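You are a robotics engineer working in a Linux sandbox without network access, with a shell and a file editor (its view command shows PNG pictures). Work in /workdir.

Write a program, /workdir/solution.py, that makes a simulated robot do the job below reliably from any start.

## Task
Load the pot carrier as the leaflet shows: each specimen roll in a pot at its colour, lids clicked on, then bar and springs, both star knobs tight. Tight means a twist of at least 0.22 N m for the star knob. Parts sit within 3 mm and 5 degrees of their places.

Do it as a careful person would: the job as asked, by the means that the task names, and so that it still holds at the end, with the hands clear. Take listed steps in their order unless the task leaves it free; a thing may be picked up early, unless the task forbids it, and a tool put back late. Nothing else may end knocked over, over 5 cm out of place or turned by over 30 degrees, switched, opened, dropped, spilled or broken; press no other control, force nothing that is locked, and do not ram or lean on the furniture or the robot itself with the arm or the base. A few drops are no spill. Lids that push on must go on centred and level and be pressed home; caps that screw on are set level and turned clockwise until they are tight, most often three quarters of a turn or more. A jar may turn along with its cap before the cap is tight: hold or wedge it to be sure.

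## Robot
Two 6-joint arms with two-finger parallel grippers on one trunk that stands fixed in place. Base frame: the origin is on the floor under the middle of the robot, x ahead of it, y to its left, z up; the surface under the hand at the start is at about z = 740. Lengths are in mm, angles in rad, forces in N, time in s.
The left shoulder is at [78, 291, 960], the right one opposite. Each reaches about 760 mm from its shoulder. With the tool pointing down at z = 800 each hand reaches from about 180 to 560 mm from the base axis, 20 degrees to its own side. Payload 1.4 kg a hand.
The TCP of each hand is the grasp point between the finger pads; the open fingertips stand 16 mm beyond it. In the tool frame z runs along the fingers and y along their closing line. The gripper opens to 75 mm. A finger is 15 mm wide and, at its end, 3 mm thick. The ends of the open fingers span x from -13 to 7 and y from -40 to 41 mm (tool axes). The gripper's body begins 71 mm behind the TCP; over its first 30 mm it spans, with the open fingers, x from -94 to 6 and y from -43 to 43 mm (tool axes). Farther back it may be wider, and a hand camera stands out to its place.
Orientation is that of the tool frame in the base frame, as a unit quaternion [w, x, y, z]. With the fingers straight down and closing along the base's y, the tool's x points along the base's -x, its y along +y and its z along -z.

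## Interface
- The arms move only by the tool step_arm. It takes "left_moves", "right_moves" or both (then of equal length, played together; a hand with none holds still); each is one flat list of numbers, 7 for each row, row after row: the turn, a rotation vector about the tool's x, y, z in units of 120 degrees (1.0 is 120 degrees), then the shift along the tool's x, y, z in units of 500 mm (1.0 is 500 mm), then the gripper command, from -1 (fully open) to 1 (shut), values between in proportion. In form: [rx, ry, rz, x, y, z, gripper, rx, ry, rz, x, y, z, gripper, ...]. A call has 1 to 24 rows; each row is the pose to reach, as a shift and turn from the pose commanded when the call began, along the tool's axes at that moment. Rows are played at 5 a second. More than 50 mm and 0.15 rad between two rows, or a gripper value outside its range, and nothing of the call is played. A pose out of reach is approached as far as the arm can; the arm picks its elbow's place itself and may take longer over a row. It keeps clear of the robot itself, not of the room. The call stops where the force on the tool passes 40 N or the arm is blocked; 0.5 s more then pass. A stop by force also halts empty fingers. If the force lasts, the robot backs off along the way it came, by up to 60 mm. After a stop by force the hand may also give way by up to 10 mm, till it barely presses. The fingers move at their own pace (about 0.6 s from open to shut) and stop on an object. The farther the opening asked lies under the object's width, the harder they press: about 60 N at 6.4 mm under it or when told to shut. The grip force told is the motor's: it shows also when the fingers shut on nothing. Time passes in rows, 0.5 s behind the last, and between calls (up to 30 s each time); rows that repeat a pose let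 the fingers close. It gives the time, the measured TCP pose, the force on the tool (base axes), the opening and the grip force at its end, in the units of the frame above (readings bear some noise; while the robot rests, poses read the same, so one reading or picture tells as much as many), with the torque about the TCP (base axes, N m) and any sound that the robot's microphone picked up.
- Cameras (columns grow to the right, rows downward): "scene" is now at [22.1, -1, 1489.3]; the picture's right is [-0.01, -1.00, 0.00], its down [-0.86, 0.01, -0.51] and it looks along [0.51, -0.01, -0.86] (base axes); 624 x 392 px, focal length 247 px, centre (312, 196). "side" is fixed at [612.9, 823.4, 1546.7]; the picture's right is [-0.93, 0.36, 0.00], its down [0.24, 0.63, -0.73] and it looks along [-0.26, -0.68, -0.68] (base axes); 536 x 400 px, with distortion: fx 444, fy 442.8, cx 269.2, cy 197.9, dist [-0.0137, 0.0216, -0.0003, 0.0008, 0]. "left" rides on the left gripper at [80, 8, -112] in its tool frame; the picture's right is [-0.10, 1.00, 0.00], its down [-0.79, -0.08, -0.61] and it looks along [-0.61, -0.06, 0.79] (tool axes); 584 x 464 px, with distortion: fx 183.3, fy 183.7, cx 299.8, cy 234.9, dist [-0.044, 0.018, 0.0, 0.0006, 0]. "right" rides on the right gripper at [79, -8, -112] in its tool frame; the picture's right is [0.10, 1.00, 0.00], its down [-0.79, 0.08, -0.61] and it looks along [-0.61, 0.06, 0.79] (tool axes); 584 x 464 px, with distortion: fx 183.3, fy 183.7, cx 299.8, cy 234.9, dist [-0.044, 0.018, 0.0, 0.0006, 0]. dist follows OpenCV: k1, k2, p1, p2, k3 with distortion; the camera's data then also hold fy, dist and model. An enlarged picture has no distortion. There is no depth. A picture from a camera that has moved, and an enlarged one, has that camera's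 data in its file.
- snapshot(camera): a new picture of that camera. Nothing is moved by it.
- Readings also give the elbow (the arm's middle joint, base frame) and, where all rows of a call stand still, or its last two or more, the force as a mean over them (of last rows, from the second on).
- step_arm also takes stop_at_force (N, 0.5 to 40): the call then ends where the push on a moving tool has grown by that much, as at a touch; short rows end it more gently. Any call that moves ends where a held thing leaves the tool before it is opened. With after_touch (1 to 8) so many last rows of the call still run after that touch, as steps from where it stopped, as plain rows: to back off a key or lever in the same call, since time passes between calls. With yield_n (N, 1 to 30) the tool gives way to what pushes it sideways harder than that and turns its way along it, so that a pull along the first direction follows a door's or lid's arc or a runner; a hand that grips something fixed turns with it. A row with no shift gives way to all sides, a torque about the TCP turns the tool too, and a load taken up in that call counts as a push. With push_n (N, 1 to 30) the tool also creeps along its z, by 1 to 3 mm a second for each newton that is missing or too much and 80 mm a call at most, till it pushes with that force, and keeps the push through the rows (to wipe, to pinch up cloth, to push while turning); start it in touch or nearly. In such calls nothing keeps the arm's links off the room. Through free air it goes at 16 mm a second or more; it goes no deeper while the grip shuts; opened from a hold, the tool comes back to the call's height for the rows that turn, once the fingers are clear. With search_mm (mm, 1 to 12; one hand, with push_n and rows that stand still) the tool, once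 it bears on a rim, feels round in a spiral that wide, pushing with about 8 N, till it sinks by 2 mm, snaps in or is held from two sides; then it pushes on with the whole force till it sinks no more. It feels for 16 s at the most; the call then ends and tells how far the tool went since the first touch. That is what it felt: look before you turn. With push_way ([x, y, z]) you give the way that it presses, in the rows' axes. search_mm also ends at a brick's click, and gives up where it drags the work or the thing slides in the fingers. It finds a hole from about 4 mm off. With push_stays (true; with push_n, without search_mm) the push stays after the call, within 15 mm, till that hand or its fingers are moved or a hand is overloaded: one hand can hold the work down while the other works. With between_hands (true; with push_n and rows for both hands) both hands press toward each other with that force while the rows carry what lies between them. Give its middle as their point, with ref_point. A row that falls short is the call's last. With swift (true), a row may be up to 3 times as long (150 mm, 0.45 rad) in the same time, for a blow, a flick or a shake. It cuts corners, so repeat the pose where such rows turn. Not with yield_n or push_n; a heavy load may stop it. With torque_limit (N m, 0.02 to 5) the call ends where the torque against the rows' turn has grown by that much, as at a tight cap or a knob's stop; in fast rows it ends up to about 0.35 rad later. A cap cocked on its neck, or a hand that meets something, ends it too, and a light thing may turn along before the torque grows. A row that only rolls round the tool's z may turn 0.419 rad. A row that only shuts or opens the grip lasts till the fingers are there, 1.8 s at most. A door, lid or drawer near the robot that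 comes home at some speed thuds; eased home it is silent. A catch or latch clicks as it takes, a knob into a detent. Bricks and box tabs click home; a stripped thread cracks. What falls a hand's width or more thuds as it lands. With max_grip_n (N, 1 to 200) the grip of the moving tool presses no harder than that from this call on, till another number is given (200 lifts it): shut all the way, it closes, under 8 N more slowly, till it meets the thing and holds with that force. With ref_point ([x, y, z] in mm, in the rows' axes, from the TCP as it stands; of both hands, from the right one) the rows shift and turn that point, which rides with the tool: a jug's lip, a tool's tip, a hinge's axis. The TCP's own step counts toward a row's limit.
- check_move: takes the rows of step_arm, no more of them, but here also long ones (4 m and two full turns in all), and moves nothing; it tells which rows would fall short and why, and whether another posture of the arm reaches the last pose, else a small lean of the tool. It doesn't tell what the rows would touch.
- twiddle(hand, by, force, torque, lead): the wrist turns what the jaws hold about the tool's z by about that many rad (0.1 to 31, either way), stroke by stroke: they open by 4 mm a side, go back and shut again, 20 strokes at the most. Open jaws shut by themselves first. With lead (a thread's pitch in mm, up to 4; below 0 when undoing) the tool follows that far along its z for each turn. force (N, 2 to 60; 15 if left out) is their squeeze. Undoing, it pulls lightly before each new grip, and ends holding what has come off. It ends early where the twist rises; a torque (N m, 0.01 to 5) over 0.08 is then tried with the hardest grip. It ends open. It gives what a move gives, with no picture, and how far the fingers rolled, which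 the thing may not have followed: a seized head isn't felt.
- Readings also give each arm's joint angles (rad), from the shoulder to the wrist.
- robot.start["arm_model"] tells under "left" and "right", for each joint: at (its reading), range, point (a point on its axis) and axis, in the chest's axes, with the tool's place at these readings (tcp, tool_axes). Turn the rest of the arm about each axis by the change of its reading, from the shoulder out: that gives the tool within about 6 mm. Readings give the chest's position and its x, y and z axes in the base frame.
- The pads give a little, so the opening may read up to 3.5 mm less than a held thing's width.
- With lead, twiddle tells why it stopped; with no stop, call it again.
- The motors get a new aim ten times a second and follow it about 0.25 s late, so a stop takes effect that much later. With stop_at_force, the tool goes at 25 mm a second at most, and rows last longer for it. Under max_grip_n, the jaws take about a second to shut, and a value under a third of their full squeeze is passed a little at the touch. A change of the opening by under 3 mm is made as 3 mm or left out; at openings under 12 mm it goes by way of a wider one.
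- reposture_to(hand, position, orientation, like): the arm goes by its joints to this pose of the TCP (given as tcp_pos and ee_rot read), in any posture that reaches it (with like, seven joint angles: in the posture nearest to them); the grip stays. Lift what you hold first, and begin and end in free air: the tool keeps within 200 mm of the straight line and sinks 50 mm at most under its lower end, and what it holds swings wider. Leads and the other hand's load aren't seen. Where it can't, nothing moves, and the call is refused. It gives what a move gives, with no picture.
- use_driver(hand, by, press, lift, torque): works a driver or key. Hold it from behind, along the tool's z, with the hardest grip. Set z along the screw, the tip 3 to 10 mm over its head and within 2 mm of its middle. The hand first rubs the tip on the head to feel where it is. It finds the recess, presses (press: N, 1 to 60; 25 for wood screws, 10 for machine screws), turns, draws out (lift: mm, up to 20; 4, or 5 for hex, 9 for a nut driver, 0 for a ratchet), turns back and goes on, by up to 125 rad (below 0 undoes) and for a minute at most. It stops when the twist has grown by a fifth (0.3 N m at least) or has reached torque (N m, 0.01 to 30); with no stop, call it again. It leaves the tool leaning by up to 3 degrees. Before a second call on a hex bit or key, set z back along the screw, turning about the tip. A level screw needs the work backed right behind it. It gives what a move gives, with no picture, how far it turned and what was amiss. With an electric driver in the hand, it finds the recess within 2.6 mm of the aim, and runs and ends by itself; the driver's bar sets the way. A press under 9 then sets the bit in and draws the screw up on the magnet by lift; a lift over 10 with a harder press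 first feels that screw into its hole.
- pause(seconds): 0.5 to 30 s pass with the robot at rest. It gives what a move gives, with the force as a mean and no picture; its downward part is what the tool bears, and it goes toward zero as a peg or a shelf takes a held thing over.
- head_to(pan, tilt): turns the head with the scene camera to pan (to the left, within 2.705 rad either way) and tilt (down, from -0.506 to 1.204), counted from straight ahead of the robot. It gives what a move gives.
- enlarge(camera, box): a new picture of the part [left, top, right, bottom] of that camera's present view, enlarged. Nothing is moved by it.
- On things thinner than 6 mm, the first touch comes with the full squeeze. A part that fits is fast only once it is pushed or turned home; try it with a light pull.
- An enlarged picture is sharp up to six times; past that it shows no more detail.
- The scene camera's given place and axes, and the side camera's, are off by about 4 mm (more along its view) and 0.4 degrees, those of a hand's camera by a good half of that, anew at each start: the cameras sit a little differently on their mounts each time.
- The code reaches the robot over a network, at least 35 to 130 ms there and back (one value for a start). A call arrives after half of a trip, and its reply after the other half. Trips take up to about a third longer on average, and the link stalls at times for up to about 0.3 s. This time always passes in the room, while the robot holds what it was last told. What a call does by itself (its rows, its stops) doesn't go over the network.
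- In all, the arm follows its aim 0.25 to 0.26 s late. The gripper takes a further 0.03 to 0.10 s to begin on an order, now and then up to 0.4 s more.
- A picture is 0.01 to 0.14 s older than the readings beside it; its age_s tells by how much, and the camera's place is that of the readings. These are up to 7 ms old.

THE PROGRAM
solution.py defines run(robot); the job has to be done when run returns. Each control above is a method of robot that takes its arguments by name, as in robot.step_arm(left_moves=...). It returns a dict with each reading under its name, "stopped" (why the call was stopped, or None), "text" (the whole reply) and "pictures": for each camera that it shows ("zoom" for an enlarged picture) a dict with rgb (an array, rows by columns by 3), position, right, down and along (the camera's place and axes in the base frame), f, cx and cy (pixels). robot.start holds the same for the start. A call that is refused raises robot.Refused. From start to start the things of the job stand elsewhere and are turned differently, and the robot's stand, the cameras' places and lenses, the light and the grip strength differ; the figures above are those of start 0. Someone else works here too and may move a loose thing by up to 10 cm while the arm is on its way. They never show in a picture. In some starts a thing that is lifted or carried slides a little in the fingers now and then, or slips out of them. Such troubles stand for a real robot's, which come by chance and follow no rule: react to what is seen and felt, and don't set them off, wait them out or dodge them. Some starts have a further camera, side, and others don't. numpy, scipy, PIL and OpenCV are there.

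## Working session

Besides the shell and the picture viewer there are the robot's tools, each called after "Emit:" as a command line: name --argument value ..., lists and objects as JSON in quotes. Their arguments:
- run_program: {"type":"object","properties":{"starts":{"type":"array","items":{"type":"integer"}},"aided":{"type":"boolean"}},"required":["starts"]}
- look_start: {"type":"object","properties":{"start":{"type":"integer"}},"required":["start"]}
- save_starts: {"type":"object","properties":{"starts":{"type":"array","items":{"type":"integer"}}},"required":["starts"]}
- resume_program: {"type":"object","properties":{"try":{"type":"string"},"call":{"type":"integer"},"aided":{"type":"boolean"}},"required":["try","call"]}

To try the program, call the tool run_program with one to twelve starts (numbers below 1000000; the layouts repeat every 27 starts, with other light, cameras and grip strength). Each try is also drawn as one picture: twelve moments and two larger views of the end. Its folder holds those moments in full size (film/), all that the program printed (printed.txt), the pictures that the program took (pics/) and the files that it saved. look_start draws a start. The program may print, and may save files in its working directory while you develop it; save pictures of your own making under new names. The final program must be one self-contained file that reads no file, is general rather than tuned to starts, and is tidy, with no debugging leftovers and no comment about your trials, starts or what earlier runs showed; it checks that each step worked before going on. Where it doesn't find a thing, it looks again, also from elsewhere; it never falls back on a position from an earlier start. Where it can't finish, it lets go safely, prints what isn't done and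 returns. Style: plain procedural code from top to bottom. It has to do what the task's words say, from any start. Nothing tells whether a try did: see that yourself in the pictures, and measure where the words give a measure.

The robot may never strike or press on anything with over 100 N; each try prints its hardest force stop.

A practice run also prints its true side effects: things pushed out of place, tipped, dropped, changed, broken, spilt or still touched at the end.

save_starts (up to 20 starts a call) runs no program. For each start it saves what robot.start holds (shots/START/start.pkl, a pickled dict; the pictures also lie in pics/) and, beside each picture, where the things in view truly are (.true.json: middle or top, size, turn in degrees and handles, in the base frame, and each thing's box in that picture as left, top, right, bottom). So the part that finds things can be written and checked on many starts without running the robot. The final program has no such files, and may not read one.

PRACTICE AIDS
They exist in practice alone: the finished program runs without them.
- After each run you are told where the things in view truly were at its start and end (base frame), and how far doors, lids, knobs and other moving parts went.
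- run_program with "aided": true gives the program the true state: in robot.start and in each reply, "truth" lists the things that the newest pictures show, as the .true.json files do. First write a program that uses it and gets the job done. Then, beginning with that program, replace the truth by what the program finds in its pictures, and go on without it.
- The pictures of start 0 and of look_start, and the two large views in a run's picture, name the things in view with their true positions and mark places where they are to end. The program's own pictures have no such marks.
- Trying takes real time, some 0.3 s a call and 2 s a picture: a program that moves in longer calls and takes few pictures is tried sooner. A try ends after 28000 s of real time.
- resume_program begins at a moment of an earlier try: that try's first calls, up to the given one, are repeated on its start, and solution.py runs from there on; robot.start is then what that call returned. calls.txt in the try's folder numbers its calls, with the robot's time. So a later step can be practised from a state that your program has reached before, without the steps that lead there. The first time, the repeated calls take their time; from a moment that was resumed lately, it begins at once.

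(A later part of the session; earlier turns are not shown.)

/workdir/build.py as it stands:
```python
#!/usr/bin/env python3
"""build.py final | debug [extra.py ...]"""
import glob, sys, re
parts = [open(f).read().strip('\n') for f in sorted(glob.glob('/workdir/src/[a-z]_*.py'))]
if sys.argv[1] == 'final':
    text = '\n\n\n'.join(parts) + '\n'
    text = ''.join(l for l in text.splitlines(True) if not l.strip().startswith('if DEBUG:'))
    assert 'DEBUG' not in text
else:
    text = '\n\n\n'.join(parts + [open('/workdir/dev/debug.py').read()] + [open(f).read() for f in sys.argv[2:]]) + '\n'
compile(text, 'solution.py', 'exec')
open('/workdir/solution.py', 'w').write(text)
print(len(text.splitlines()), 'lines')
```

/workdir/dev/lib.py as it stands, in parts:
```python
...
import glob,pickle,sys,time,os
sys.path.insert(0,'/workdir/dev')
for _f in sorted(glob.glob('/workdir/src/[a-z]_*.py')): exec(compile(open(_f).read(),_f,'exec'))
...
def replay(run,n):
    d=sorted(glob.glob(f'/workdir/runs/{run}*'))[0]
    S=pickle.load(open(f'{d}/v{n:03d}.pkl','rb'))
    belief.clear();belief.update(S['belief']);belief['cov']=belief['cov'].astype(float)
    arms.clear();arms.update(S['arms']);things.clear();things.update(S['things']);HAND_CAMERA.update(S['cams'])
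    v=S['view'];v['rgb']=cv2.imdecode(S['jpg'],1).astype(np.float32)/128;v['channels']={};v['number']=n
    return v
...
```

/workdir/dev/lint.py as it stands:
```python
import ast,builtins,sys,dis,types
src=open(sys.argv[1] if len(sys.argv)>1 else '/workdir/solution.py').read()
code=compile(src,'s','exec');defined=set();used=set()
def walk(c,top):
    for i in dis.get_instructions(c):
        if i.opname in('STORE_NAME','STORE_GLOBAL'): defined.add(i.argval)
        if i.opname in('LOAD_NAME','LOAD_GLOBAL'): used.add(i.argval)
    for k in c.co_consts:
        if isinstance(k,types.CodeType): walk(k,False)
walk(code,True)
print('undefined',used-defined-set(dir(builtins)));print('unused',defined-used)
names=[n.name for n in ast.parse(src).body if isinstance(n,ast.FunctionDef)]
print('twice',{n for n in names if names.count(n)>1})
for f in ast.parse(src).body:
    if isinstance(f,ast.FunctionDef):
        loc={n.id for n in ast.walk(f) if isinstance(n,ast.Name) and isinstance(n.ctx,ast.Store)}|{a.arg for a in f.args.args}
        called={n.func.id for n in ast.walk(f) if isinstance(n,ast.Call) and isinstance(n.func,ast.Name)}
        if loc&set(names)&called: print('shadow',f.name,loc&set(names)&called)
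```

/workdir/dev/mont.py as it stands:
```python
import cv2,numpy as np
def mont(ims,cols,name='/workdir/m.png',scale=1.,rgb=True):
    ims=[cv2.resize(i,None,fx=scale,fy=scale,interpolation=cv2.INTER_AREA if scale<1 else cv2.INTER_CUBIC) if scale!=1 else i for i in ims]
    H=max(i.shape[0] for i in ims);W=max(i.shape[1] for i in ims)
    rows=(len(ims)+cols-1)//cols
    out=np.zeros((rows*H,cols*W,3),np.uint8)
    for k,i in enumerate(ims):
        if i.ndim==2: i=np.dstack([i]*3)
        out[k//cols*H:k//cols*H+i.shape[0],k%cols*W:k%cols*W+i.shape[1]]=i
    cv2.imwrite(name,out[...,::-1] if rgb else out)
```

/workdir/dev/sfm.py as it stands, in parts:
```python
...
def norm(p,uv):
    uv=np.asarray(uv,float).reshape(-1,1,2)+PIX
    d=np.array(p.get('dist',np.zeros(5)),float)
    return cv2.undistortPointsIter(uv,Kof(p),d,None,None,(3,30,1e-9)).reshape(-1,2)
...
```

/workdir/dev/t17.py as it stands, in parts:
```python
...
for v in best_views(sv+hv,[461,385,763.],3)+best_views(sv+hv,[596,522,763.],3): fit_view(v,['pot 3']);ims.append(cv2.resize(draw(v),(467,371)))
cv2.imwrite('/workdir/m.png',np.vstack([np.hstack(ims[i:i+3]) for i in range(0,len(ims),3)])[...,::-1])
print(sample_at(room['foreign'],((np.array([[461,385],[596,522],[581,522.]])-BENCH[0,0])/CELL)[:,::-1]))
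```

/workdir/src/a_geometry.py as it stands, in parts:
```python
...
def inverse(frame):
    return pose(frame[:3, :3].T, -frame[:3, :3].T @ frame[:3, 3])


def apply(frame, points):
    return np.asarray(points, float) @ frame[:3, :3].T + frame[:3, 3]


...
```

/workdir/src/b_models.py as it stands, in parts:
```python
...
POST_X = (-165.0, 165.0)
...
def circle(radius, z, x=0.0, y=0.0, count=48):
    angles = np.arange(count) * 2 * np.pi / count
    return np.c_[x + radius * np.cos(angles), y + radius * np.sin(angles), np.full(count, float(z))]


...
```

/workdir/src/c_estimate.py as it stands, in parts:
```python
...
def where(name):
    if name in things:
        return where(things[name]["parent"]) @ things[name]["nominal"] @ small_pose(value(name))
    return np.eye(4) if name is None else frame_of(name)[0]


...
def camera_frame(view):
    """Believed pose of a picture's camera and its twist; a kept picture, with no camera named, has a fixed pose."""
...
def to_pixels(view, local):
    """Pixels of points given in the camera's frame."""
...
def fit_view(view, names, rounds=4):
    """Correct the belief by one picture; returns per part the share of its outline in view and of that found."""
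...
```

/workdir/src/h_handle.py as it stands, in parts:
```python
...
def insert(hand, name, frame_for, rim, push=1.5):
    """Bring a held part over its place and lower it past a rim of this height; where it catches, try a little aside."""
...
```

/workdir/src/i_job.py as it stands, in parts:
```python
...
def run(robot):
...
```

```bash
cd /workdir && ./build.py debug && python3 dev/lint.py
rm -rf src_bak11; cp -r src src_bak11; ls runs | wc -l; du -sh runs; cat dev/runstat.py
```

```text
2445 lines
undefined set()
unused {'restore', 'run', 'copy'}
twice set()
81
20G	runs
import sys,glob,re,collections,numpy as np
for d in sorted(glob.glob(f'/workdir/runs/{sys.argv[1]}*')):
    try: L=open(d+'/log.txt').read().split('\n')
    except OSError: continue
    st=[(int(l.split()[1]),float(l.split()[2])) for l in L if l.startswith('   settle')]
    pk=[];n=0
    for l in L:
        if l.startswith('   peck'): n+=1
        if l.startswith('placed'): pk.append(l.split()[1][0]+str(n) if 'roll' not in l else 'r'+str(n));n=0
    if st: print(d[-8:],'settle n',len(st),'att %.1f'%np.mean([s[0] for s in st]),'fail',sum(s[0]==6 for s in st),'>1.5:',sum(s[1]>1.5 and s[0]==6 for s in st),' '.join(pk),'mish',sum(l.startswith('MISHAP') for l in L),[l.split()[2] for l in L if l.startswith('checkpoint')][-1:])
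```

Emit:
run_program --starts '[143,144,145,154,155,156,157,158,159,160,161,162]'

```text
start 143: the program ran to its end; ended at 2122 s after 1415 calls; force stops 0; side effects: none; picture: runs/028_start143/film.png
truly, at the start (base frame, mm): small test pot middle [482.0, 285.0, 780.0], turned 43.0 degrees; red specimen roll middle [340.0, 104.0, 772.0], turned 158.0 degrees; small test pot middle [432.0, 137.0, 780.0], turned 14.0 degrees; yellow specimen roll middle [388.0, 335.0, 772.0], turned 61.0 degrees; small test pot middle [675.0, 282.0, 780.0], turned 165.0 degrees; green specimen roll middle [286.0, 50.0, 772.0], turned 102.0 degrees; small test pot middle [545.0, 179.0, 780.0], turned -80.0 degrees; blue specimen roll middle [337.0, 197.0, 772.0], turned -169.0 degrees; clamp bar middle [388.0, -136.0, 747.0], turned -85.0 degrees; clamp spring middle [322.0, -329.0, 750.0], turned 94.0 degrees; clamp spring middle [281.0, -508.0, 750.0], turned 118.0 degrees; test pot lid middle [477.0, -313.0, 748.0], turned 171.0 degrees; test pot lid middle [391.0, -486.0, 748.0], turned -66.0 degrees; test pot lid middle [645.0, -319.0, 748.0], turned -148.0 degrees; test pot lid middle [549.0, -434.0, 748.0], turned -97.0 degrees; star knob middle [306.0, -394.0, 752.0], turned 150.0 degrees
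truly, at the end (base frame, mm): small test pot middle [500.0, -207.0, 792.0], turned -6.0 degrees; red specimen roll middle [498.0, 9.0, 788.0], turned 136.0 degrees; small test pot middle [500.0, -135.0, 792.0], turned 27.0 degrees; yellow specimen roll middle [499.0, -63.0, 788.0], turned 15.0 degrees; small test pot middle [500.0, -63.0, 792.0], turned 121.0 degrees; green specimen roll middle [498.0, -135.0, 788.0], turned 65.0 degrees; small test pot middle [499.0, 8.0, 792.0], turned -138.0 degrees; blue specimen roll middle [500.0, -208.0, 788.0], turned 123.0 degrees; clamp bar middle [500.0, -99.0, 846.0], turned -90.0 degrees; clamp spring middle [500.0, -264.0, 863.0], turned 116.0 degrees; clamp spring middle [501.0, 65.0, 863.0], turned -122.0 degrees; test pot lid middle [500.0, -207.0, 831.0], turned -55.0 degrees; test pot lid middle [499.0, 8.0, 831.0], turned -16.0 degrees; test pot lid middle [500.0, -135.0, 831.0], turned -114.0 degrees; test pot lid middle [500.0, -63.0, 831.0], turned -34.0 degrees; star knob middle [500.0, -265.0, 886.0], turned -144.0 degrees
Mishap: the left arm was stopped on its way
Mishap: the spring 2 is not where it was
The carrier is loaded.

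start 144: the program ran to its end; ended at 1952 s after 1336 calls; force stops 0; side effects: none; picture: runs/028_start144/film.png
truly, at the start (base frame, mm): small test pot middle [446.0, 377.0, 780.0], turned 167.0 degrees; red specimen roll middle [360.0, 188.0, 772.0], turned -175.0 degrees; small test pot middle [592.0, 256.0, 780.0], turned 56.0 degrees; yellow specimen roll middle [291.0, 352.0, 772.0], turned 108.0 degrees; small test pot middle [503.0, 261.0, 780.0], turned 71.0 degrees; green specimen roll middle [295.0, 51.0, 772.0], turned 23.0 degrees; small test pot middle [603.0, 168.0, 780.0], turned 134.0 degrees; blue specimen roll middle [367.0, 271.0, 772.0], turned 14.0 degrees; clamp bar middle [392.0, -64.0, 747.0], turned -80.0 degrees; clamp spring middle [323.0, -353.0, 750.0], turned -100.0 degrees; clamp spring middle [293.0, -393.0, 750.0], turned -33.0 degrees; test pot lid middle [524.0, -369.0, 748.0], turned -167.0 degrees; test pot lid middle [491.0, -472.0, 748.0], turned 65.0 degrees; test pot lid middle [615.0, -348.0, 748.0], turned -154.0 degrees; test pot lid middle [628.0, -495.0, 748.0], turned -47.0 degrees; star knob middle [517.0, -251.0, 752.0], turned 91.0 degrees
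truly, at the end (base frame, mm): small test pot middle [499.0, -85.0, 792.0], turned 109.0 degrees; red specimen roll middle [500.0, 58.0, 788.0], turned 159.0 degrees; small test pot middle [500.0, -15.0, 792.0], turned 3.0 degrees; yellow specimen roll middle [500.0, -16.0, 788.0], turned 13.0 degrees; small test pot middle [500.0, -158.0, 792.0], turned 31.0 degrees; green specimen roll middle [496.0, -87.0, 788.0], turned -6.0 degrees; small test pot middle [500.0, 57.0, 792.0], turned 72.0 degrees; blue specimen roll middle [499.0, -157.0, 788.0], turned -48.0 degrees; clamp bar middle [500.0, -50.0, 846.0], turned -90.0 degrees; clamp spring middle [500.0, 116.0, 863.0], turned 4.0 degrees; clamp spring middle [499.0, -215.0, 863.0], turned 11.0 degrees; test pot lid middle [500.0, 57.0, 831.0], turned -113.0 degrees; test pot lid middle [500.0, -158.0, 831.0], turned 128.0 degrees; test pot lid middle [500.0, -15.0, 831.0], turned -103.0 degrees; test pot lid middle [499.0, -85.0, 831.0], turned 10.0 degrees; star knob middle [500.0, -215.0, 886.0], turned 108.0 degrees
The carrier is loaded.

start 145: the program ran to its end; ended at 2124 s after 1506 calls; force stops 0; side effects: none; picture: runs/028_start145/film.png
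truly, at the start (base frame, mm): small test pot middle [453.0, 346.0, 780.0], turned -17.0 degrees; red specimen roll middle [438.0, 139.0, 772.0], turned -93.0 degrees; small test pot middle [504.0, 157.0, 780.0], turned -68.0 degrees; yellow specimen roll middle [344.0, 371.0, 772.0], turned -66.0 degrees; small test pot middle [639.0, 246.0, 780.0], turned -145.0 degrees; green specimen roll middle [346.0, 148.0, 772.0], turned -2.0 degrees; small test pot middle [589.0, 137.0, 780.0], turned 18.0 degrees; blue specimen roll middle [410.0, 249.0, 772.0], turned -11.0 degrees; clamp bar middle [384.0, -87.0, 747.0], turned -89.0 degrees; clamp spring middle [350.0, -346.0, 750.0], turned -166.0 degrees; clamp spring middle [345.0, -507.0, 750.0], turned -142.0 degrees; test pot lid middle [463.0, -327.0, 748.0], turned 83.0 degrees; test pot lid middle [463.0, -436.0, 748.0], turned 152.0 degrees; test pot lid middle [709.0, -305.0, 748.0], turned -24.0 degrees; test pot lid middle [692.0, -455.0, 748.0], turned -173.0 degrees; star knob middle [387.0, -401.0, 752.0], turned 159.0 degrees
truly, at the end (base frame, mm): small test pot middle [550.0, -207.0, 792.0], turned -81.0 degrees; red specimen roll middle [546.0, 8.0, 788.0], turned -124.0 degrees; small test pot middle [549.0, -135.0, 792.0], turned -91.0 degrees; yellow specimen roll middle [546.0, -61.0, 788.0], turned -141.0 degrees; small test pot middle [550.0, 9.0, 792.0], turned 154.0 degrees; green specimen roll middle [552.0, -134.0, 788.0], turned -40.0 degrees; small test pot middle [549.0, -64.0, 792.0], turned -8.0 degrees; clamp bar middle [551.0, -100.0, 846.0], turned -90.0 degrees; clamp spring middle [551.0, -265.0, 863.0], turned -152.0 degrees; clamp spring middle [551.0, 65.0, 863.0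], turned -38.0 degrees; test pot lid middle [549.0, -64.0, 831.0], turned 124.0 degrees; test pot lid middle [550.0, 9.0, 831.0], turned -159.0 degrees; test pot lid middle [550.0, -207.0, 831.0], turned 33.0 degrees; test pot lid middle [549.0, -135.0, 831.0], turned -128.0 degrees; star knob middle [550.0, 65.0, 886.0], turned -164.0 degrees; star knob middle [550.0, -265.0, 886.0], turned 51.0 degrees
The carrier is loaded.

start 154: the program ran to its end; ended at 2129 s after 1463 calls; force stops 0; side effects: none; picture: runs/028_start154/film.png
truly, at the start (base frame, mm): small test pot middle [539.0, 262.0, 780.0], turned -116.0 degrees; red specimen roll middle [358.0, 176.0, 772.0], turned -30.0 degrees; small test pot middle [430.0, 193.0, 780.0], turned -84.0 degrees; yellow specimen roll middle [382.0, 331.0, 772.0], turned -90.0 degrees; small test pot middle [608.0, 342.0, 780.0], turned 162.0 degrees; green specimen roll middle [348.0, 54.0, 772.0], turned -80.0 degrees; small test pot middle [625.0, 185.0, 780.0], turned 69.0 degrees; blue specimen roll middle [506.0, 179.0, 772.0], turned -120.0 degrees; clamp bar middle [447.0, -55.0, 747.0], turned 97.0 degrees; clamp spring middle [403.0, -270.0, 750.0], turned -124.0 degrees; clamp spring middle [432.0, -362.0, 750.0], turned -104.0 degrees; test pot lid middle [537.0, -264.0, 748.0], turned -122.0 degrees; test pot lid middle [655.0, -494.0, 748.0], turned -76.0 degrees; test pot lid middle [622.0, -213.0, 748.0], turned -102.0 degrees; test pot lid middle [757.0, -344.0, 748.0], turned -84.0 degrees; star knob middle [372.0, -346.0, 752.0], turned -113.0 degrees
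truly, at the end (base frame, mm): small test pot middle [549.0, -86.0, 792.0], turned -155.0 degrees; red specimen roll middle [549.0, 56.0, 788.0], turned -11.0 degrees; small test pot middle [549.0, -158.0, 792.0], turned 179.0 degrees; yellow specimen roll middle [548.0, -15.0, 788.0], turned -128.0 degrees; small test pot middle [550.0, -15.0, 792.0], turned 106.0 degrees; green specimen roll middle [548.0, -87.0, 788.0], turned -107.0 degrees; small test pot middle [550.0, 58.0, 792.0], turned 12.0 degrees; blue specimen roll middle [547.0, -158.0, 788.0], turned -163.0 degrees; clamp bar middle [550.0, -51.0, 846.0], turned 90.0 degrees; clamp spring middle [549.0, -215.0, 863.0], turned -119.0 degrees; clamp spring middle [550.0, 115.0, 863.0], turned -55.0 degrees; test pot lid middle [550.0, -15.0, 831.0], turned -168.0 degrees; test pot lid middle [550.0, 58.0, 831.0], turned -21.0 degrees; test pot lid middle [549.0, -158.0, 831.0], turned -143.0 degrees; test pot lid middle [549.0, -86.0, 831.0], turned -27.0 degrees; star knob middle [550.0, 115.0, 886.0], turned -49.0 degrees
The carrier is loaded.

start 155: the program ran to its end; ended at 2065 s after 1411 calls; force stops 0; side effects: none; picture: runs/028_start155/film.png
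truly, at the start (base frame, mm): small test pot middle [489.0, 482.0, 780.0], turned 21.0 degrees; red specimen roll middle [405.0, 226.0, 772.0], turned 179.0 degrees; small test pot middle [515.0, 301.0, 780.0], turned 124.0 degrees; yellow specimen roll middle [391.0, 537.0, 772.0], turned -142.0 degrees; small test pot middle [636.0, 395.0, 780.0], turned -33.0 degrees; green specimen roll middle [344.0, 111.0, 772.0], turned -63.0 degrees; small test pot middle [676.0, 306.0, 780.0], turned 40.0 degrees; blue specimen roll middle [363.0, 424.0, 772.0], turned -47.0 degrees; clamp bar middle [428.0, -1.0, 747.0], turned -98.0 degrees; clamp spring middle [387.0, -225.0, 750.0], turned -84.0 degrees; clamp spring middle [391.0, -339.0, 750.0], turned 92.0 degrees; test pot lid middle [637.0, -86.0, 748.0], turned -67.0 degrees; test pot lid middle [515.0, -364.0, 748.0], turned -171.0 degrees; test pot lid middle [534.0, -179.0, 748.0], turned -98.0 degrees; test pot lid middle [636.0, -212.0, 748.0], turned 92.0 degrees; star knob middle [437.0, -281.0, 752.0], turned -91.0 degrees
truly, at the end (base frame, mm): small test pot middle [550.0, 14.0, 792.0], turned -32.0 degrees; red specimen roll middle [549.0, 154.0, 788.0], turned -175.0 degrees; small test pot middle [549.0, -58.0, 792.0], turned 88.0 degrees; yellow specimen roll middle [549.0, 86.0, 788.0], turned 159.0 degrees; small test pot middle [549.0, 86.0, 792.0], turned -90.0 degrees; green specimen roll middle [550.0, 16.0, 788.0], turned -60.0 degrees; small test pot middle [550.0, 158.0, 792.0], turned 95.0 degrees; blue specimen roll middle [549.0, -62.0, 788.0], turned -118.0 degrees; clamp bar middle [550.0, 49.0, 846.0], turned -90.0 degrees; clamp spring middle [551.0, 216.0, 863.0], turned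 -36.0 degrees; clamp spring middle [550.0, -115.0, 863.0], turned 121.0 degrees; test pot lid middle [549.0, -58.0, 831.0], turned -30.0 degrees; test pot lid middle [550.0, 14.0, 831.0], turned -41.0 degrees; test pot lid middle [549.0, 86.0, 831.0], turned -123.0 degrees; test pot lid middle [550.0, 158.0, 831.0], turned 120.0 degrees; star knob middle [550.0, 215.0, 886.0], turned -33.0 degrees
The carrier is loaded.

start 156: the program ran to its end; ended at 2156 s after 1457 calls; force stops 0; side effects: none; picture: runs/028_start156/film.png
truly, at the start (base frame, mm): small test pot middle [463.0, 465.0, 780.0], turned 131.0 degrees; red specimen roll middle [352.0, 364.0, 772.0], turned 60.0 degrees; small test pot middle [467.0, 375.0, 780.0], turned -16.0 degrees; yellow specimen roll middle [360.0, 459.0, 772.0], turned -9.0 degrees; small test pot middle [702.0, 440.0, 780.0], turned -84.0 degrees; green specimen roll middle [383.0, 299.0, 772.0], turned -120.0 degrees; small test pot middle [589.0, 230.0, 780.0], turned -132.0 degrees; blue specimen roll middle [275.0, 438.0, 772.0], turned 106.0 degrees; clamp bar middle [333.0, 25.0, 747.0], turned -99.0 degrees; clamp spring middle [359.0, -223.0, 750.0], turned -95.0 degrees; clamp spring middle [283.0, -360.0, 750.0], turned 96.0 degrees; test pot lid middle [507.0, -260.0, 748.0], turned -3.0 degrees; test pot lid middle [531.0, -350.0, 748.0], turned 100.0 degrees; test pot lid middle [622.0, -152.0, 748.0], turned 8.0 degrees; test pot lid middle [652.0, -231.0, 748.0], turned -90.0 degrees; star knob middle [332.0, -271.0, 752.0], turned -162.0 degrees
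truly, at the end (base frame, mm): small test pot middle [500.0, -58.0, 792.0], turned 65.0 degrees; red specimen roll middle [499.0, 158.0, 788.0], turned 13.0 degrees; small test pot middle [500.0, 158.0, 792.0], turned -97.0 degrees; yellow specimen roll middle [498.0, 85.0, 788.0], turned -62.0 degrees; small test pot middle [499.0, 86.0, 792.0], turned -137.0 degrees; green specimen roll middle [497.0, 15.0, 788.0], turned -152.0 degrees; small test pot middle [500.0, 14.0, 792.0], turned -176.0 degrees; blue specimen roll middle [502.0, -54.0, 788.0], turned -3.0 degrees; clamp bar middle [500.0, 50.0, 846.0], turned -90.0 degrees; clamp spring middle [500.0, 215.0, 863.0], turned -21.0 degrees; clamp spring middle [499.0, -115.0, 863.0], turned 171.0 degrees; test pot lid middle [500.0, 158.0, 831.0], turned 61.0 degrees; test pot lid middle [499.0, 86.0, 831.0], turned 143.0 degrees; test pot lid middle [500.0, 14.0, 831.0], turned 42.0 degrees; test pot lid middle [500.0, -58.0, 831.0], turned -20.0 degrees; star knob middle [500.0, -115.0, 886.0], turned -155.0 degrees
Mishap: the pot 2 is not where it was
The carrier is loaded.

start 157: the program ran to its end; ended at 1974 s after 1304 calls; force stops 0; side effects: none; picture: runs/028_start157/film.png
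truly, at the start (base frame, mm): small test pot middle [430.0, 302.0, 780.0], turned -154.0 degrees; red specimen roll middle [229.0, 79.0, 772.0], turned -107.0 degrees; small test pot middle [453.0, 169.0, 780.0], turned -60.0 degrees; yellow specimen roll middle [273.0, 368.0, 772.0], turned 171.0 degrees; small test pot middle [509.0, 321.0, 780.0], turned 54.0 degrees; green specimen roll middle [263.0, 199.0, 772.0], turned 137.0 degrees; small test pot middle [604.0, 155.0, 780.0], turned 157.0 degrees; blue specimen roll middle [331.0, 272.0, 772.0], turned -159.0 degrees; clamp bar middle [352.0, -41.0, 747.0], turned -97.0 degrees; clamp spring middle [318.0, -281.0, 750.0], turned -151.0 degrees; clamp spring middle [254.0, -379.0, 750.0], turned 127.0 degrees; test pot lid middle [550.0, -144.0, 748.0], turned 61.0 degrees; test pot lid middle [379.0, -365.0, 748.0], turned 147.0 degrees; test pot lid middle [514.0, -264.0, 748.0], turned -42.0 degrees; test pot lid middle [484.0, -405.0, 748.0], turned 14.0 degrees; star knob middle [235.0, -296.0, 752.0], turned 70.0 degrees
truly, at the end (base frame, mm): small test pot middle [450.0, -86.0, 792.0], turned 149.0 degrees; red specimen roll middle [449.0, 62.0, 788.0], turned -127.0 degrees; small test pot middle [449.0, 58.0, 792.0], turned -166.0 degrees; yellow specimen roll middle [452.0, -11.0, 788.0], turned 151.0 degrees; small test pot middle [450.0, -157.0, 792.0], turned 2.0 degrees; green specimen roll middle [448.0, -84.0, 788.0], turned 98.0 degrees; small test pot middle [449.0, -14.0, 792.0], turned 114.0 degrees; blue specimen roll middle [447.0, -155.0, 788.0], turned -166.0 degrees; clamp bar middle [449.0, -50.0, 846.0], turned -90.0 degrees; clamp spring middle [449.0, 115.0, 863.0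], turned -156.0 degrees; clamp spring middle [450.0, -214.0, 863.0], turned 148.0 degrees; test pot lid middle [450.0, -157.0, 831.0], turned 39.0 degrees; test pot lid middle [449.0, 58.0, 831.0], turned -152.0 degrees; test pot lid middle [450.0, -86.0, 831.0], turned 12.0 degrees; test pot lid middle [449.0, -14.0, 831.0], turned 89.0 degrees; star knob middle [450.0, -215.0, 886.0], turned 177.0 degrees
Mishap: the spring 1 is not where it was
The carrier is loaded.

start 158: the program ran to its end; ended at 1351 s after 986 calls; force stops 0; side effects: none; picture: runs/028_start158/film.png
truly, at the start (base frame, mm): small test pot middle [180.0, 653.0, 780.0], turned 101.0 degrees; red specimen roll middle [166.0, 457.0, 772.0], turned -97.0 degrees; small test pot middle [191.0, 539.0, 780.0], turned -79.0 degrees; yellow specimen roll middle [127.0, 494.0, 772.0], turned -132.0 degrees; small test pot middle [309.0, 751.0, 780.0], turned 173.0 degrees; green specimen roll middle [284.0, 522.0, 772.0], turned 22.0 degrees; small test pot middle [428.0, 550.0, 780.0], turned 138.0 degrees; blue specimen roll middle [83.0, 564.0, 772.0], turned 169.0 degrees; clamp bar middle [375.0, 255.0, 747.0], turned -39.0 degrees; clamp spring middle [547.0, 59.0, 750.0], turned -121.0 degrees; clamp spring middle [628.0, 58.0, 750.0], turned 31.0 degrees; test pot lid middle [566.0, 192.0, 748.0], turned 5.0 degrees; test pot lid middle [706.0, 94.0, 748.0], turned 48.0 degrees; test pot lid middle [759.0, 354.0, 748.0], turned 174.0 degrees; test pot lid middle [742.0, 191.0, 748.0], turned 91.0 degrees; star knob middle [624.0, 128.0, 752.0], turned -128.0 degrees
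truly, at the end (base frame, mm): small test pot middle [485.0, 364.0, 792.0], turned 9.0 degrees; red specimen roll middle [379.0, 464.0, 788.0], turned -168.0 degrees; small test pot middle [535.0, 312.0, 792.0], turned -175.0 degrees; small test pot middle [384.0, 465.0, 792.0], turned 174.0 degrees; green specimen roll middle [481.0, 362.0, 788.0], turned -85.0 degrees; small test pot middle [434.0, 414.0, 792.0], turned 115.0 degrees; blue specimen roll middle [531.0, 312.0, 788.0], turned 77.0 degrees; clamp bar middle [460.0, 389.0, 863.0], turned -45.0 degrees; clamp spring middle [547.0, 59.0, 750.0], turned -121.0 degrees; clamp spring middle [628.0, 58.0, 750.0], turned 31.0 degrees; test pot lid middle [384.0, 465.0, 831.0], turned 51.0 degrees; test pot lid middle [485.0, 364.0, 831.0], turned 63.0 degrees; test pot lid middle [434.0, 414.0, 831.0], turned -146.0 degrees; test pot lid middle [535.0, 312.0, 831.0], turned 72.0 degrees; star knob middle [624.0, 128.0, 752.0], turned -128.0 degrees; star knob middle [639.0, 6.0, 752.0], turned 135.0 degrees
Mishap: the pot 2 is not where it was
Mishap: the bar does not come down
Mishap: the bar does not come down
Mishap: the bar does not come down
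Mishap: the bar does not come down
Mishap: the bar does not come down
Mishap: the bar does not come down
Mishap: the bar does not come down
Mishap: the bar does not come down
Not done: bar 1 of 1 is not fastened; spring 1 of 2 is not loaded

start 159: the program ran to its end; ended at 2100 s after 1390 calls; force stops 0; side effects: none; picture: runs/028_start159/film.png
truly, at the start (base frame, mm): small test pot middle [388.0, 320.0, 780.0], turned -169.0 degrees; red specimen roll middle [291.0, 235.0, 772.0], turned -135.0 degrees; small test pot middle [543.0, 172.0, 780.0], turned -83.0 degrees; yellow specimen roll middle [411.0, 387.0, 772.0], turned -43.0 degrees; small test pot middle [440.0, 230.0, 780.0], turned 72.0 degrees; green specimen roll middle [352.0, 138.0, 772.0], turned -41.0 degrees; small test pot middle [583.0, 262.0, 780.0], turned 171.0 degrees; blue specimen roll middle [357.0, 220.0, 772.0], turned 176.0 degrees; clamp bar middle [336.0, -84.0, 747.0], turned -84.0 degrees; clamp spring middle [267.0, -257.0, 750.0], turned 87.0 degrees; clamp spring middle [302.0, -450.0, 750.0], turned -129.0 degrees; test pot lid middle [428.0, -262.0, 748.0], turned -71.0 degrees; test pot lid middle [440.0, -464.0, 748.0], turned 62.0 degrees; test pot lid middle [664.0, -304.0, 748.0], turned -144.0 degrees; test pot lid middle [554.0, -474.0, 748.0], turned -154.0 degrees; star knob middle [460.0, -387.0, 752.0], turned -73.0 degrees
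truly, at the end (base frame, mm): small test pot middle [499.0, -86.0, 792.0], turned 139.0 degrees; red specimen roll middle [501.0, 59.0, 788.0], turned -135.0 degrees; small test pot middle [501.0, 58.0, 792.0], turned -159.0 degrees; yellow specimen roll middle [500.0, -13.0, 788.0], turned -93.0 degrees; small test pot middle [500.0, -158.0, 792.0], turned 34.0 degrees; green specimen roll middle [499.0, -87.0, 788.0], turned -72.0 degrees; small test pot middle [500.0, -13.0, 792.0], turned 121.0 degrees; blue specimen roll middle [498.0, -156.0, 788.0], turned 117.0 degrees; clamp bar middle [500.0, -50.0, 846.0], turned -90.0 degrees; clamp spring middle [500.0, -216.0, 863.0], turned 39.0 degrees; clamp spring middle [501.0, 115.0, 863.0], turned -19.0 degrees; test pot lid middle [500.0, -13.0, 831.0], turned -49.0 degrees; test pot lid middle [500.0, -158.0, 831.0], turned 103.0 degrees; test pot lid middle [499.0, -86.0, 831.0], turned -111.0 degrees; test pot lid middle [501.0, 58.0, 831.0], turned -73.0 degrees; star knob middle [500.0, -215.0, 886.0], turned -33.0 degrees
The carrier is loaded.

start 160: the program ran to its end; ended at 2089 s after 1448 calls; force stops 0; side effects: none; picture: runs/028_start160/film.png
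truly, at the start (base frame, mm): small test pot middle [476.0, 412.0, 780.0], turned -101.0 degrees; red specimen roll middle [321.0, 369.0, 772.0], turned -122.0 degrees; small test pot middle [497.0, 324.0, 780.0], turned 22.0 degrees; yellow specimen roll middle [377.0, 442.0, 772.0], turned 163.0 degrees; small test pot middle [632.0, 418.0, 780.0], turned 54.0 degrees; green specimen roll middle [559.0, 200.0, 772.0], turned -16.0 degrees; small test pot middle [722.0, 305.0, 780.0], turned 77.0 degrees; blue specimen roll middle [301.0, 290.0, 772.0], turned -62.0 degrees; clamp bar middle [364.0, 86.0, 747.0], turned -92.0 degrees; clamp spring middle [373.0, -310.0, 750.0], turned 55.0 degrees; clamp spring middle [312.0, -218.0, 750.0], turned 2.0 degrees; test pot lid middle [400.0, -222.0, 748.0], turned -142.0 degrees; test pot lid middle [438.0, -352.0, 748.0], turned 58.0 degrees; test pot lid middle [596.0, -128.0, 748.0], turned -145.0 degrees; test pot lid middle [675.0, -298.0, 748.0], turned 81.0 degrees; star knob middle [301.0, -163.0, 752.0], turned -68.0 degrees
truly, at the end (base frame, mm): small test pot middle [499.0, -57.0, 792.0], turned -179.0 degrees; red specimen roll middle [498.0, 157.0, 788.0], turned -179.0 degrees; small test pot middle [500.0, 15.0, 792.0], turned -38.0 degrees; yellow specimen roll middle [497.0, 87.0, 788.0], turned 113.0 degrees; small test pot middle [500.0, 86.0, 792.0], turned -8.0 degrees; green specimen roll middle [499.0, 15.0, 788.0], turned -50.0 degrees; small test pot middle [499.0, 158.0, 792.0], turned 137.0 degrees; blue specimen roll middle [499.0, -58.0, 788.0], turned -51.0 degrees; clamp bar middle [500.0, 50.0, 846.0], turned -90.0 degrees; clamp spring middle [500.0, 215.0, 863.0], turned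 138.0 degrees; clamp spring middle [500.0, -116.0, 863.0], turned -6.0 degrees; test pot lid middle [499.0, 158.0, 831.0], turned -56.0 degrees; test pot lid middle [500.0, 15.0, 831.0], turned 91.0 degrees; test pot lid middle [500.0, 86.0, 831.0], turned -151.0 degrees; test pot lid middle [499.0, -57.0, 831.0], turned 158.0 degrees; star knob middle [500.0, 215.0, 886.0], turned 13.0 degrees
The carrier is loaded.

start 161: the program ran to its end; ended at 1854 s after 1300 calls; force stops 0; side effects: none; picture: runs/028_start161/film.png
truly, at the start (base frame, mm): small test pot middle [580.0, 288.0, 780.0], turned -72.0 degrees; red specimen roll middle [277.0, 126.0, 772.0], turned 174.0 degrees; small test pot middle [503.0, 214.0, 780.0], turned -107.0 degrees; yellow specimen roll middle [400.0, 325.0, 772.0], turned -122.0 degrees; small test pot middle [500.0, 316.0, 780.0], turned -20.0 degrees; green specimen roll middle [430.0, 66.0, 772.0], turned 21.0 degrees; small test pot middle [645.0, 176.0, 780.0], turned -169.0 degrees; blue specimen roll middle [341.0, 139.0, 772.0], turned -174.0 degrees; clamp bar middle [339.0, -100.0, 747.0], turned -102.0 degrees; clamp spring middle [275.0, -327.0, 750.0], turned 131.0 degrees; clamp spring middle [322.0, -361.0, 750.0], turned -39.0 degrees; test pot lid middle [464.0, -297.0, 748.0], turned 74.0 degrees; test pot lid middle [481.0, -448.0, 748.0], turned 175.0 degrees; test pot lid middle [583.0, -280.0, 748.0], turned 90.0 degrees; test pot lid middle [595.0, -390.0, 748.0], turned 165.0 degrees; star knob middle [386.0, -334.0, 752.0], turned -28.0 degrees
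truly, at the end (base frame, mm): small test pot middle [500.0, -14.0, 792.0], turned -124.0 degrees; red specimen roll middle [496.0, 61.0, 788.0], turned -167.0 degrees; small test pot middle [500.0, -86.0, 792.0], turned -149.0 degrees; yellow specimen roll middle [496.0, -15.0, 788.0], turned -162.0 degrees; small test pot middle [499.0, -157.0, 792.0], turned -68.0 degrees; green specimen roll middle [497.0, -87.0, 788.0], turned 26.0 degrees; small test pot middle [499.0, 58.0, 792.0], turned -107.0 degrees; blue specimen roll middle [496.0, -159.0, 788.0], turned 170.0 degrees; clamp bar middle [500.0, -51.0, 846.0], turned -90.0 degrees; clamp spring middle [499.0, -215.0, 863.0], turned -163.0 degrees; clamp spring middle [499.0, 115.0, 863.0], turned 66.0 degrees; test pot lid middle [499.0, 58.0, 831.0], turned 113.0 degrees; test pot lid middle [500.0, -14.0, 831.0], turned -132.0 degrees; test pot lid middle [500.0, -86.0, 831.0], turned 132.0 degrees; test pot lid middle [499.0, -157.0, 831.0], turned -126.0 degrees; star knob middle [500.0, 115.0, 886.0], turned 30.0 degrees
The carrier is loaded.

start 162: the program ran to its end; ended at 2461 s after 1752 calls; force stops 0; side effects: none; picture: runs/028_start162/film.png
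truly, at the start (base frame, mm): small test pot middle [455.0, 440.0, 780.0], turned 69.0 degrees; red specimen roll middle [485.0, 345.0, 772.0], turned -11.0 degrees; small test pot middle [507.0, 268.0, 780.0], turned 36.0 degrees; yellow specimen roll middle [360.0, 475.0, 772.0], turned -159.0 degrees; small test pot middle [592.0, 364.0, 780.0], turned 97.0 degrees; green specimen roll middle [357.0, 135.0, 772.0], turned 60.0 degrees; small test pot middle [649.0, 248.0, 780.0], turned 128.0 degrees; blue specimen roll middle [407.0, 334.0, 772.0], turned 175.0 degrees; clamp bar middle [427.0, 21.0, 747.0], turned -96.0 degrees; clamp spring middle [377.0, -193.0, 750.0], turned 92.0 degrees; clamp spring middle [360.0, -364.0, 750.0], turned 80.0 degrees; test pot lid middle [534.0, -224.0, 748.0], turned -101.0 degrees; test pot lid middle [500.0, -312.0, 748.0], turned -79.0 degrees; test pot lid middle [679.0, -77.0, 748.0], turned -33.0 degrees; test pot lid middle [697.0, -282.0, 748.0], turned -75.0 degrees; star knob middle [373.0, -266.0, 752.0], turned -22.0 degrees
truly, at the end (base frame, mm): small test pot middle [550.0, -108.0, 792.0], turned 9.0 degrees; red specimen roll middle [547.0, 108.0, 788.0], turned -68.0 degrees; small test pot middle [550.0, -37.0, 792.0], turned -8.0 degrees; yellow specimen roll middle [546.0, 38.0, 788.0], turned 144.0 degrees; small test pot middle [550.0, 36.0, 792.0], turned 37.0 degrees; green specimen roll middle [548.0, -39.0, 788.0], turned 33.0 degrees; small test pot middle [549.0, 108.0, 792.0], turned 178.0 degrees; blue specimen roll middle [549.0, -106.0, 788.0], turned 129.0 degrees; clamp bar middle [550.0, 1.0, 846.0], turned -90.0 degrees; clamp spring middle [551.0, 165.0, 863.0], turned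 132.0 degrees; clamp spring middle [550.0, -165.0, 863.0], turned 109.0 degrees; test pot lid middle [550.0, 36.0, 831.0], turned -135.0 degrees; test pot lid middle [549.0, 108.0, 831.0], turned -38.0 degrees; test pot lid middle [550.0, -37.0, 831.0], turned -15.0 degrees; test pot lid middle [550.0, -108.0, 831.0], turned -32.0 degrees; star knob middle [550.0, 165.0, 886.0], turned 54.0 degrees
Mishap: the lid 2 does not go in
Mishap: the bar does not come down
The carrier is loaded.
```

```bash
cd /workdir; python3 dev/runstat.py 028; grep -c CRASH runs/028*/log.txt | grep -v ":0"; for s in 143 144 145 154 155 156 157 158 159 160 161 162; do echo "== $s: $(grep -h 'bar plan\|bar down\|placed bar' runs/028_start$s/log.txt | head -6 | cut -c1-75 | tr '\n' '|')"; done
```

```text
start143 settle n 107 att 1.6 fail 3 >1.5: 0 p1 p1 p1 p1 r1 r1 r1 r1 l1 l1 l2 l1 b1 b0 s1 s1 k1 k1 mish 2 ['2108.1']
start144 settle n 104 att 2.0 fail 7 >1.5: 1 p2 p4 p1 p1 r1 r1 r1 r1 l1 l1 l1 l2 b1 s1 s1 k1 k1 mish 0 ['1938.1']
start145 settle n 124 att 2.0 fail 11 >1.5: 2 p1 p2 p1 p1 r1 r1 r1 r1 l2 l1 l4 l1 b1 b0 s3 s1 k1 k1 mish 0 ['2111.1']
start154 settle n 122 att 2.1 fail 13 >1.5: 1 p1 p1 p1 p1 r1 r1 r1 r1 l6 l5 l1 l1 b1 s1 s1 k1 k1 mish 0 ['2113.8']
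start155 settle n 119 att 1.3 fail 1 >1.5: 0 p1 p1 p1 p1 r1 r1 r3 r1 l1 l2 l2 l2 b1 s1 s1 k1 k1 mish 0 ['2047.9']
start156 settle n 116 att 2.2 fail 13 >1.5: 0 p1 p1 p1 p1 r1 r1 r1 r1 l1 l10 l2 l1 b1 s2 s1 k1 k1 mish 1 ['2139.1']
start157 settle n 93 att 2.0 fail 8 >1.5: 2 p2 p1 p1 p1 r1 r1 r1 r1 l1 l1 l1 l1 b2 s1 s1 k1 k1 mish 1 ['1958.8']
start158 settle n 69 att 2.1 fail 1 >1.5: 1 p1 p1 p1 p1 r1 r1 r1 r1 l1 l1 l1 l1 b1 b0 b0 b0 b0 b0 b0 b0 b0 b0 b0 b0 b0 b0 b0 b0 mish 9 ['1061.2']
start159 settle n 111 att 1.9 fail 7 >1.5: 1 p1 p1 p1 p1 r1 r1 r1 r1 l2 l1 l1 l1 b1 s1 s2 k4 k1 mish 0 ['2085.3']
start160 settle n 116 att 1.9 fail 9 >1.5: 2 p1 p1 p1 p1 r1 r1 r1 r1 l2 l1 l5 l1 b2 s1 s2 k1 k1 mish 0 ['2072.6']
start161 settle n 97 att 1.8 fail 6 >1.5: 1 p1 p1 p1 p1 r1 r1 r1 r1 l1 l1 l1 l1 b1 s1 s1 k1 k1 mish 0 ['1838.4']
start162 settle n 149 att 2.4 fail 16 >1.5: 2 p1 p3 p1 p1 r1 r1 r1 r1 l4 l1 l17 l1 b2 b0 b0 b0 s1 s1 k1 k1 mish 2 ['2445.4']
== 143: bar plan 0.98 ('right', array([180.,  28.,   0.]))|   bar down 18.89262761046939 27.7 [1.3, -0.7, 2.3]|placed bar [0.99 1.  ] [28.63  4.93] 1078.8|placed bar [0.98 1.  ] [ 0.28 -0.53] 1124.0|
== 144: bar plan 0.74 ('right', array([180.,  20.,   0.]))|   bar down 1.856136582425279 27.8 [-0.1, 0.1, -3.9]|placed bar [0.98 0.94] [0.72 0.09] 965.0|
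== 145: bar plan 2.79 ('right', array([  0., -28.,   0.]))|   bar down 30.08616478464944 27.8 [-1.4, -0.9, 3.9]|placed bar [1. 1.] [29.52 28.53] 1023.0|placed bar [0.98 1.  ] [1.13 0.29] 1070.8|
== 154: bar plan 1.92 ('right', array([  0., -20.,   0.]))|   bar down 1.339966727257206 27.8 [-0.1, 1.0, -3.6]|placed bar [0.98 1.  ] [0.82 0.07] 1068.5|
== 155: bar plan 3.9 ('left', array([180., -28.,   2.]))|   bar down 3.9233503271999552 27.8 [-1.1, 0.1, -2.7]|placed bar [0.98 1.  ] [ 0.54 -0.71] 1013.6|
== 156: bar plan 0.82 ('left', array([ 0., 32.,  0.]))|   bar down 2.046489167054119 27.7 [0.1, 0.1, -2.4]|placed bar [0.98 1.  ] [ 1.17 -0.78] 1097.4|
== 157: bar plan 0.51 ('right', array([180.,   4.,   0.]))|   bar down 0.8926585228769 27.8 [0.4, 0.4, -2.8]|placed bar [0.98 1.  ] [ 0.16 -0.46] 958.7|
== 158: bar plan 0.51 ('left', array([0., 4., 0.]))|   bar down 16.962005792157356 27.7 [0.8, -0.1, 5.4]|placed bar [0.99 0.99] [ 4.2  29.87] 1071.4|placed bar [0.99 1.  ] [ 4.28 29.96] 1104.3|placed bar [0.99 1.  ] [ 4.26 29.9 ] 1104.3|placed bar [0.99 1.  ] [ 4.18 29.26] 1139.1|
== 159: bar plan 0.82 ('right', array([180.,  32.,   0.]))|   bar down 28.949717631665862 27.9 [-0.1, -1.0, 7.7]|placed bar [0.98 1.  ] [ 0.06 -0.18] 1017.6|
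== 160: bar plan 0.82 ('left', array([ 0., 32.,  0.]))|   bar down 5.289263704174232 27.8 [1.0, -0.5, -2.3]|placed bar [0.98 0.98] [-0.07  0.11] 1031.2|
== 161: bar plan 0.82 ('right', array([180.,  32.,   0.]))|   bar down 4.52987782696357 27.5 [1.8, 0.2, -2.8]|placed bar [0.98 1.  ] [ 0.69 -0.28] 887.3|
== 162: bar plan 2.98 ('left', array([180., -28.,   0.]))|   bar down 15.700719936034034 27.8 [-0.3, 0.2, 1.6]|placed bar [0.99 1.  ] [30.91  5.24] 1336.8|placed bar [0.99 1.  ] [30.88  5.07] 1375.3|placed bar [0.99 1.  ] [30.88  5.02] 1375.3|placed bar [0.98 0.98] [ 0.28 -0.37] 1416.5|
```

```bash
cd /workdir && n=$(grep -n "bar plan" runs/028_start158/log.txt | head -1 | cut -d: -f1); sed -n "$n,$((n+62))p" runs/028_start158/log.txt | cut -c1-190
```

```text
bar plan 0.51 ('left', array([0., 4., 0.]))
   way 0.45 [[503.0, 322.0, 863.0], [503.0, 322.0, 883.0], [372.0, 259.0, 885.0], [372.0, 259.0, 849.0]]
   look 265 {'bar': (0.6, 0.94)}
   head 267 {}
   look 269 {'bar': (0.38, 0.98)}
   settle 5 1.06
   look 271 {}
   call 689 t 1027.6 left 6 {'max_grip_n': 60} F [-0.1, -0.7, 1.5] M [0.06, -0.04, -0.01] w 27.7 49.8 None []
   low way [35, 45, 66, 88, 112, 134, 157, 176, 184, 184]
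   look 273 {}
   head 275 {}
   head 277 {'bar': (0.4, 1.0)}
   in hand [0.14 1.  ] [0.6  0.04 0.59] [ 0.01 -0.05 -0.09]
   settle 2 0.84
   look 279 {}
   head 281 {}
   head 283 {'bar': (0.41, 1.0)}
   in hand [0.15 1.  ] [0.53 0.07 0.56] [-0.   -0.06 -0.08]
   settle 3 0.72
   look 285 {}
   head 287 {}
   head 289 {'bar': (0.4, 1.0)}
   in hand [0.15 1.  ] [0.54 0.08 0.59] [-0.   -0.07 -0.07]
   settle 4 0.88
   peck 0 10 [-0.41 -0.57  3.42]
   down [-0.51 -0.99 -3.42]
   look 291 {'lid 1': (0.41, 1.0)}
   head 293 {'bar': (0.15, 1.0)}
   head 295 {'bar': (0.41, 1.0)}
   in hand [0.15 1.  ] [0.52 0.09 0.35] [ 0.   -0.02 -0.06]
   bar down 16.962005792157356 27.7 [0.8, -0.1, 5.4]
checkpoint load_bar0 1061.2 cpu 111 rss 255
   way 0.46 [[457.0, 392.0, 908.0], [457.0, 392.0, 908.0], [-67.0, 517.0, 1003.0], [-67.0, 517.0, 1003.0]]
   head 297 {'bar': (0.98, 0.11)}
   refit bar stay 0.35 best 1.25 (array([ 0.53, -0.12, 16.18]), array([ 0.02, -5.54, -0.05]))
   head 299 {}
placed bar [0.99 0.99] [ 4.2  29.87] 1071.4
   way 0.47 [[-68.0, 518.0, 1004.0], [-68.0, 518.0, 1004.0], [526.0, 324.0, 921.0], [526.0, 324.0, 921.0]]
   look 301 {'bar': (0.95, 0.89), 'lid 1': (0.44, 0.97), 'lid 3': (0.44, 0.92)}
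   head 303 {}
   look 305 {'bar': (0.82, 0.93), 'lid 1': (0.45, 1.0), 'lid 3': (0.46, 0.95)}
   settle 2 1.35
   way 0.46 [[525.0, 323.0, 906.0], [525.0, 323.0, 906.0], [-67.0, 517.0, 1003.0], [-67.0, 517.0, 1003.0]]
   head 307 {'bar': (0.98, 0.11)}
   refit bar stay 0.35 best 1.25 (array([ 0.52, -0.09, 16.12]), array([ 0.06, -5.51, -0.05]))
   head 309 {}
placed bar [0.99 1.  ] [ 4.28 29.96] 1104.3
MISHAP the bar does not come down 1104.3 {'call': 451, 'pic': 309} 
   head 318 {'bar': (0.98, 0.12)}
   refit bar stay 0.35 best 1.31 (array([ 0.5 , -0.05, 16.05]), array([ 0.07, -5.5 , -0.04]))
   head 320 {}
placed bar [0.99 1.  ] [ 4.26 29.9 ] 1104.3
   way 0.47 [[-69.0, 519.0, 1003.0], [-69.0, 519.0, 1003.0], [526.0, 324.0, 921.0], [526.0, 324.0, 921.0]]
   look 322 {'bar': (0.93, 0.94), 'lid 1': (0.44, 0.94), 'lid 3': (0.44, 0.92)}
   head 324 {}
   look 326 {'bar': (0.8, 0.93), 'lid 1': (0.45, 0.91), 'lid 3': (0.48, 0.92)}
   settle 1 0.86
   way 0.46 [[525.0, 323.0, 906.0], [525.0, 323.0, 906.0], [-67.0, 517.0, 1003.0], [-67.0, 517.0, 1003.0]]
   head 328 {'bar': (0.98, 0.09)}
   refit bar stay 0.36 best 1.28 (array([ 0.43,  0.29, 15.62]), array([ 0.11, -5.34,  0.04]))
   head 330 {}
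placed bar [0.99 1.  ] [ 4.18 29.26] 1139.1
MISHAP the bar does not come down 1139.1 {'call': 462, 'pic': 330} 
```

```bash
cd /workdir && for d in runs/02[5-7]*; do l=$(grep -h 'bar plan' $d/log.txt | tail -1 | sed 's/.*array(\[//;s/\]))//'); echo "${d:5} [$l] $(grep -h 'bar down' $d/log.txt | tail -1 | awk '{printf "%.1f %s %s %s", $3,$5,$6,$7}')"; done | column -c 200; python3 - <<'EOF'
import sys;sys.path.insert(0,'/workdir/dev')
from lib import *
ims=[]
for run,n,x in (('028_start158',305,165),('027_start143',115,-165),('026_start115',99,-165)):
    v=replay(run,n);fit_view(v,list(things));cam=inverse(camera_frame(v)[0]);C=where('carrier')
    x=min(POST_X,key=lambda x:np.linalg.norm(apply(cam@C,[x,0,130])))
    im=cv2.resize(np.clip(v['rgb']*150,0,255).astype(np.uint8),None,fx=3,fy=3,interpolation=cv2.INTER_CUBIC)
    for z in (120,124,128,132,144):
        p=to_pixels(v,apply(cam@C,circle(4,z,x,count=10)))
        for q in p: cv2.circle(im,tuple(((q+.5)*3).astype(int)),2,(255,0,0) if z!=128 else (0,255,0),-1)
    c=((to_pixels(v,apply(cam@C,[[x,0,125]]))[0]+.5)*3).astype(int)
    im=np.pad(im,((300,300),(300,300),(0,0)));ims.append(im[c[1]:c[1]+600,c[0]+70:c[0]+530])
cv2.imwrite('/workdir/m.png',np.hstack(ims)[...,::-1])
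EOF
```

```text
bash: column: command not found
```

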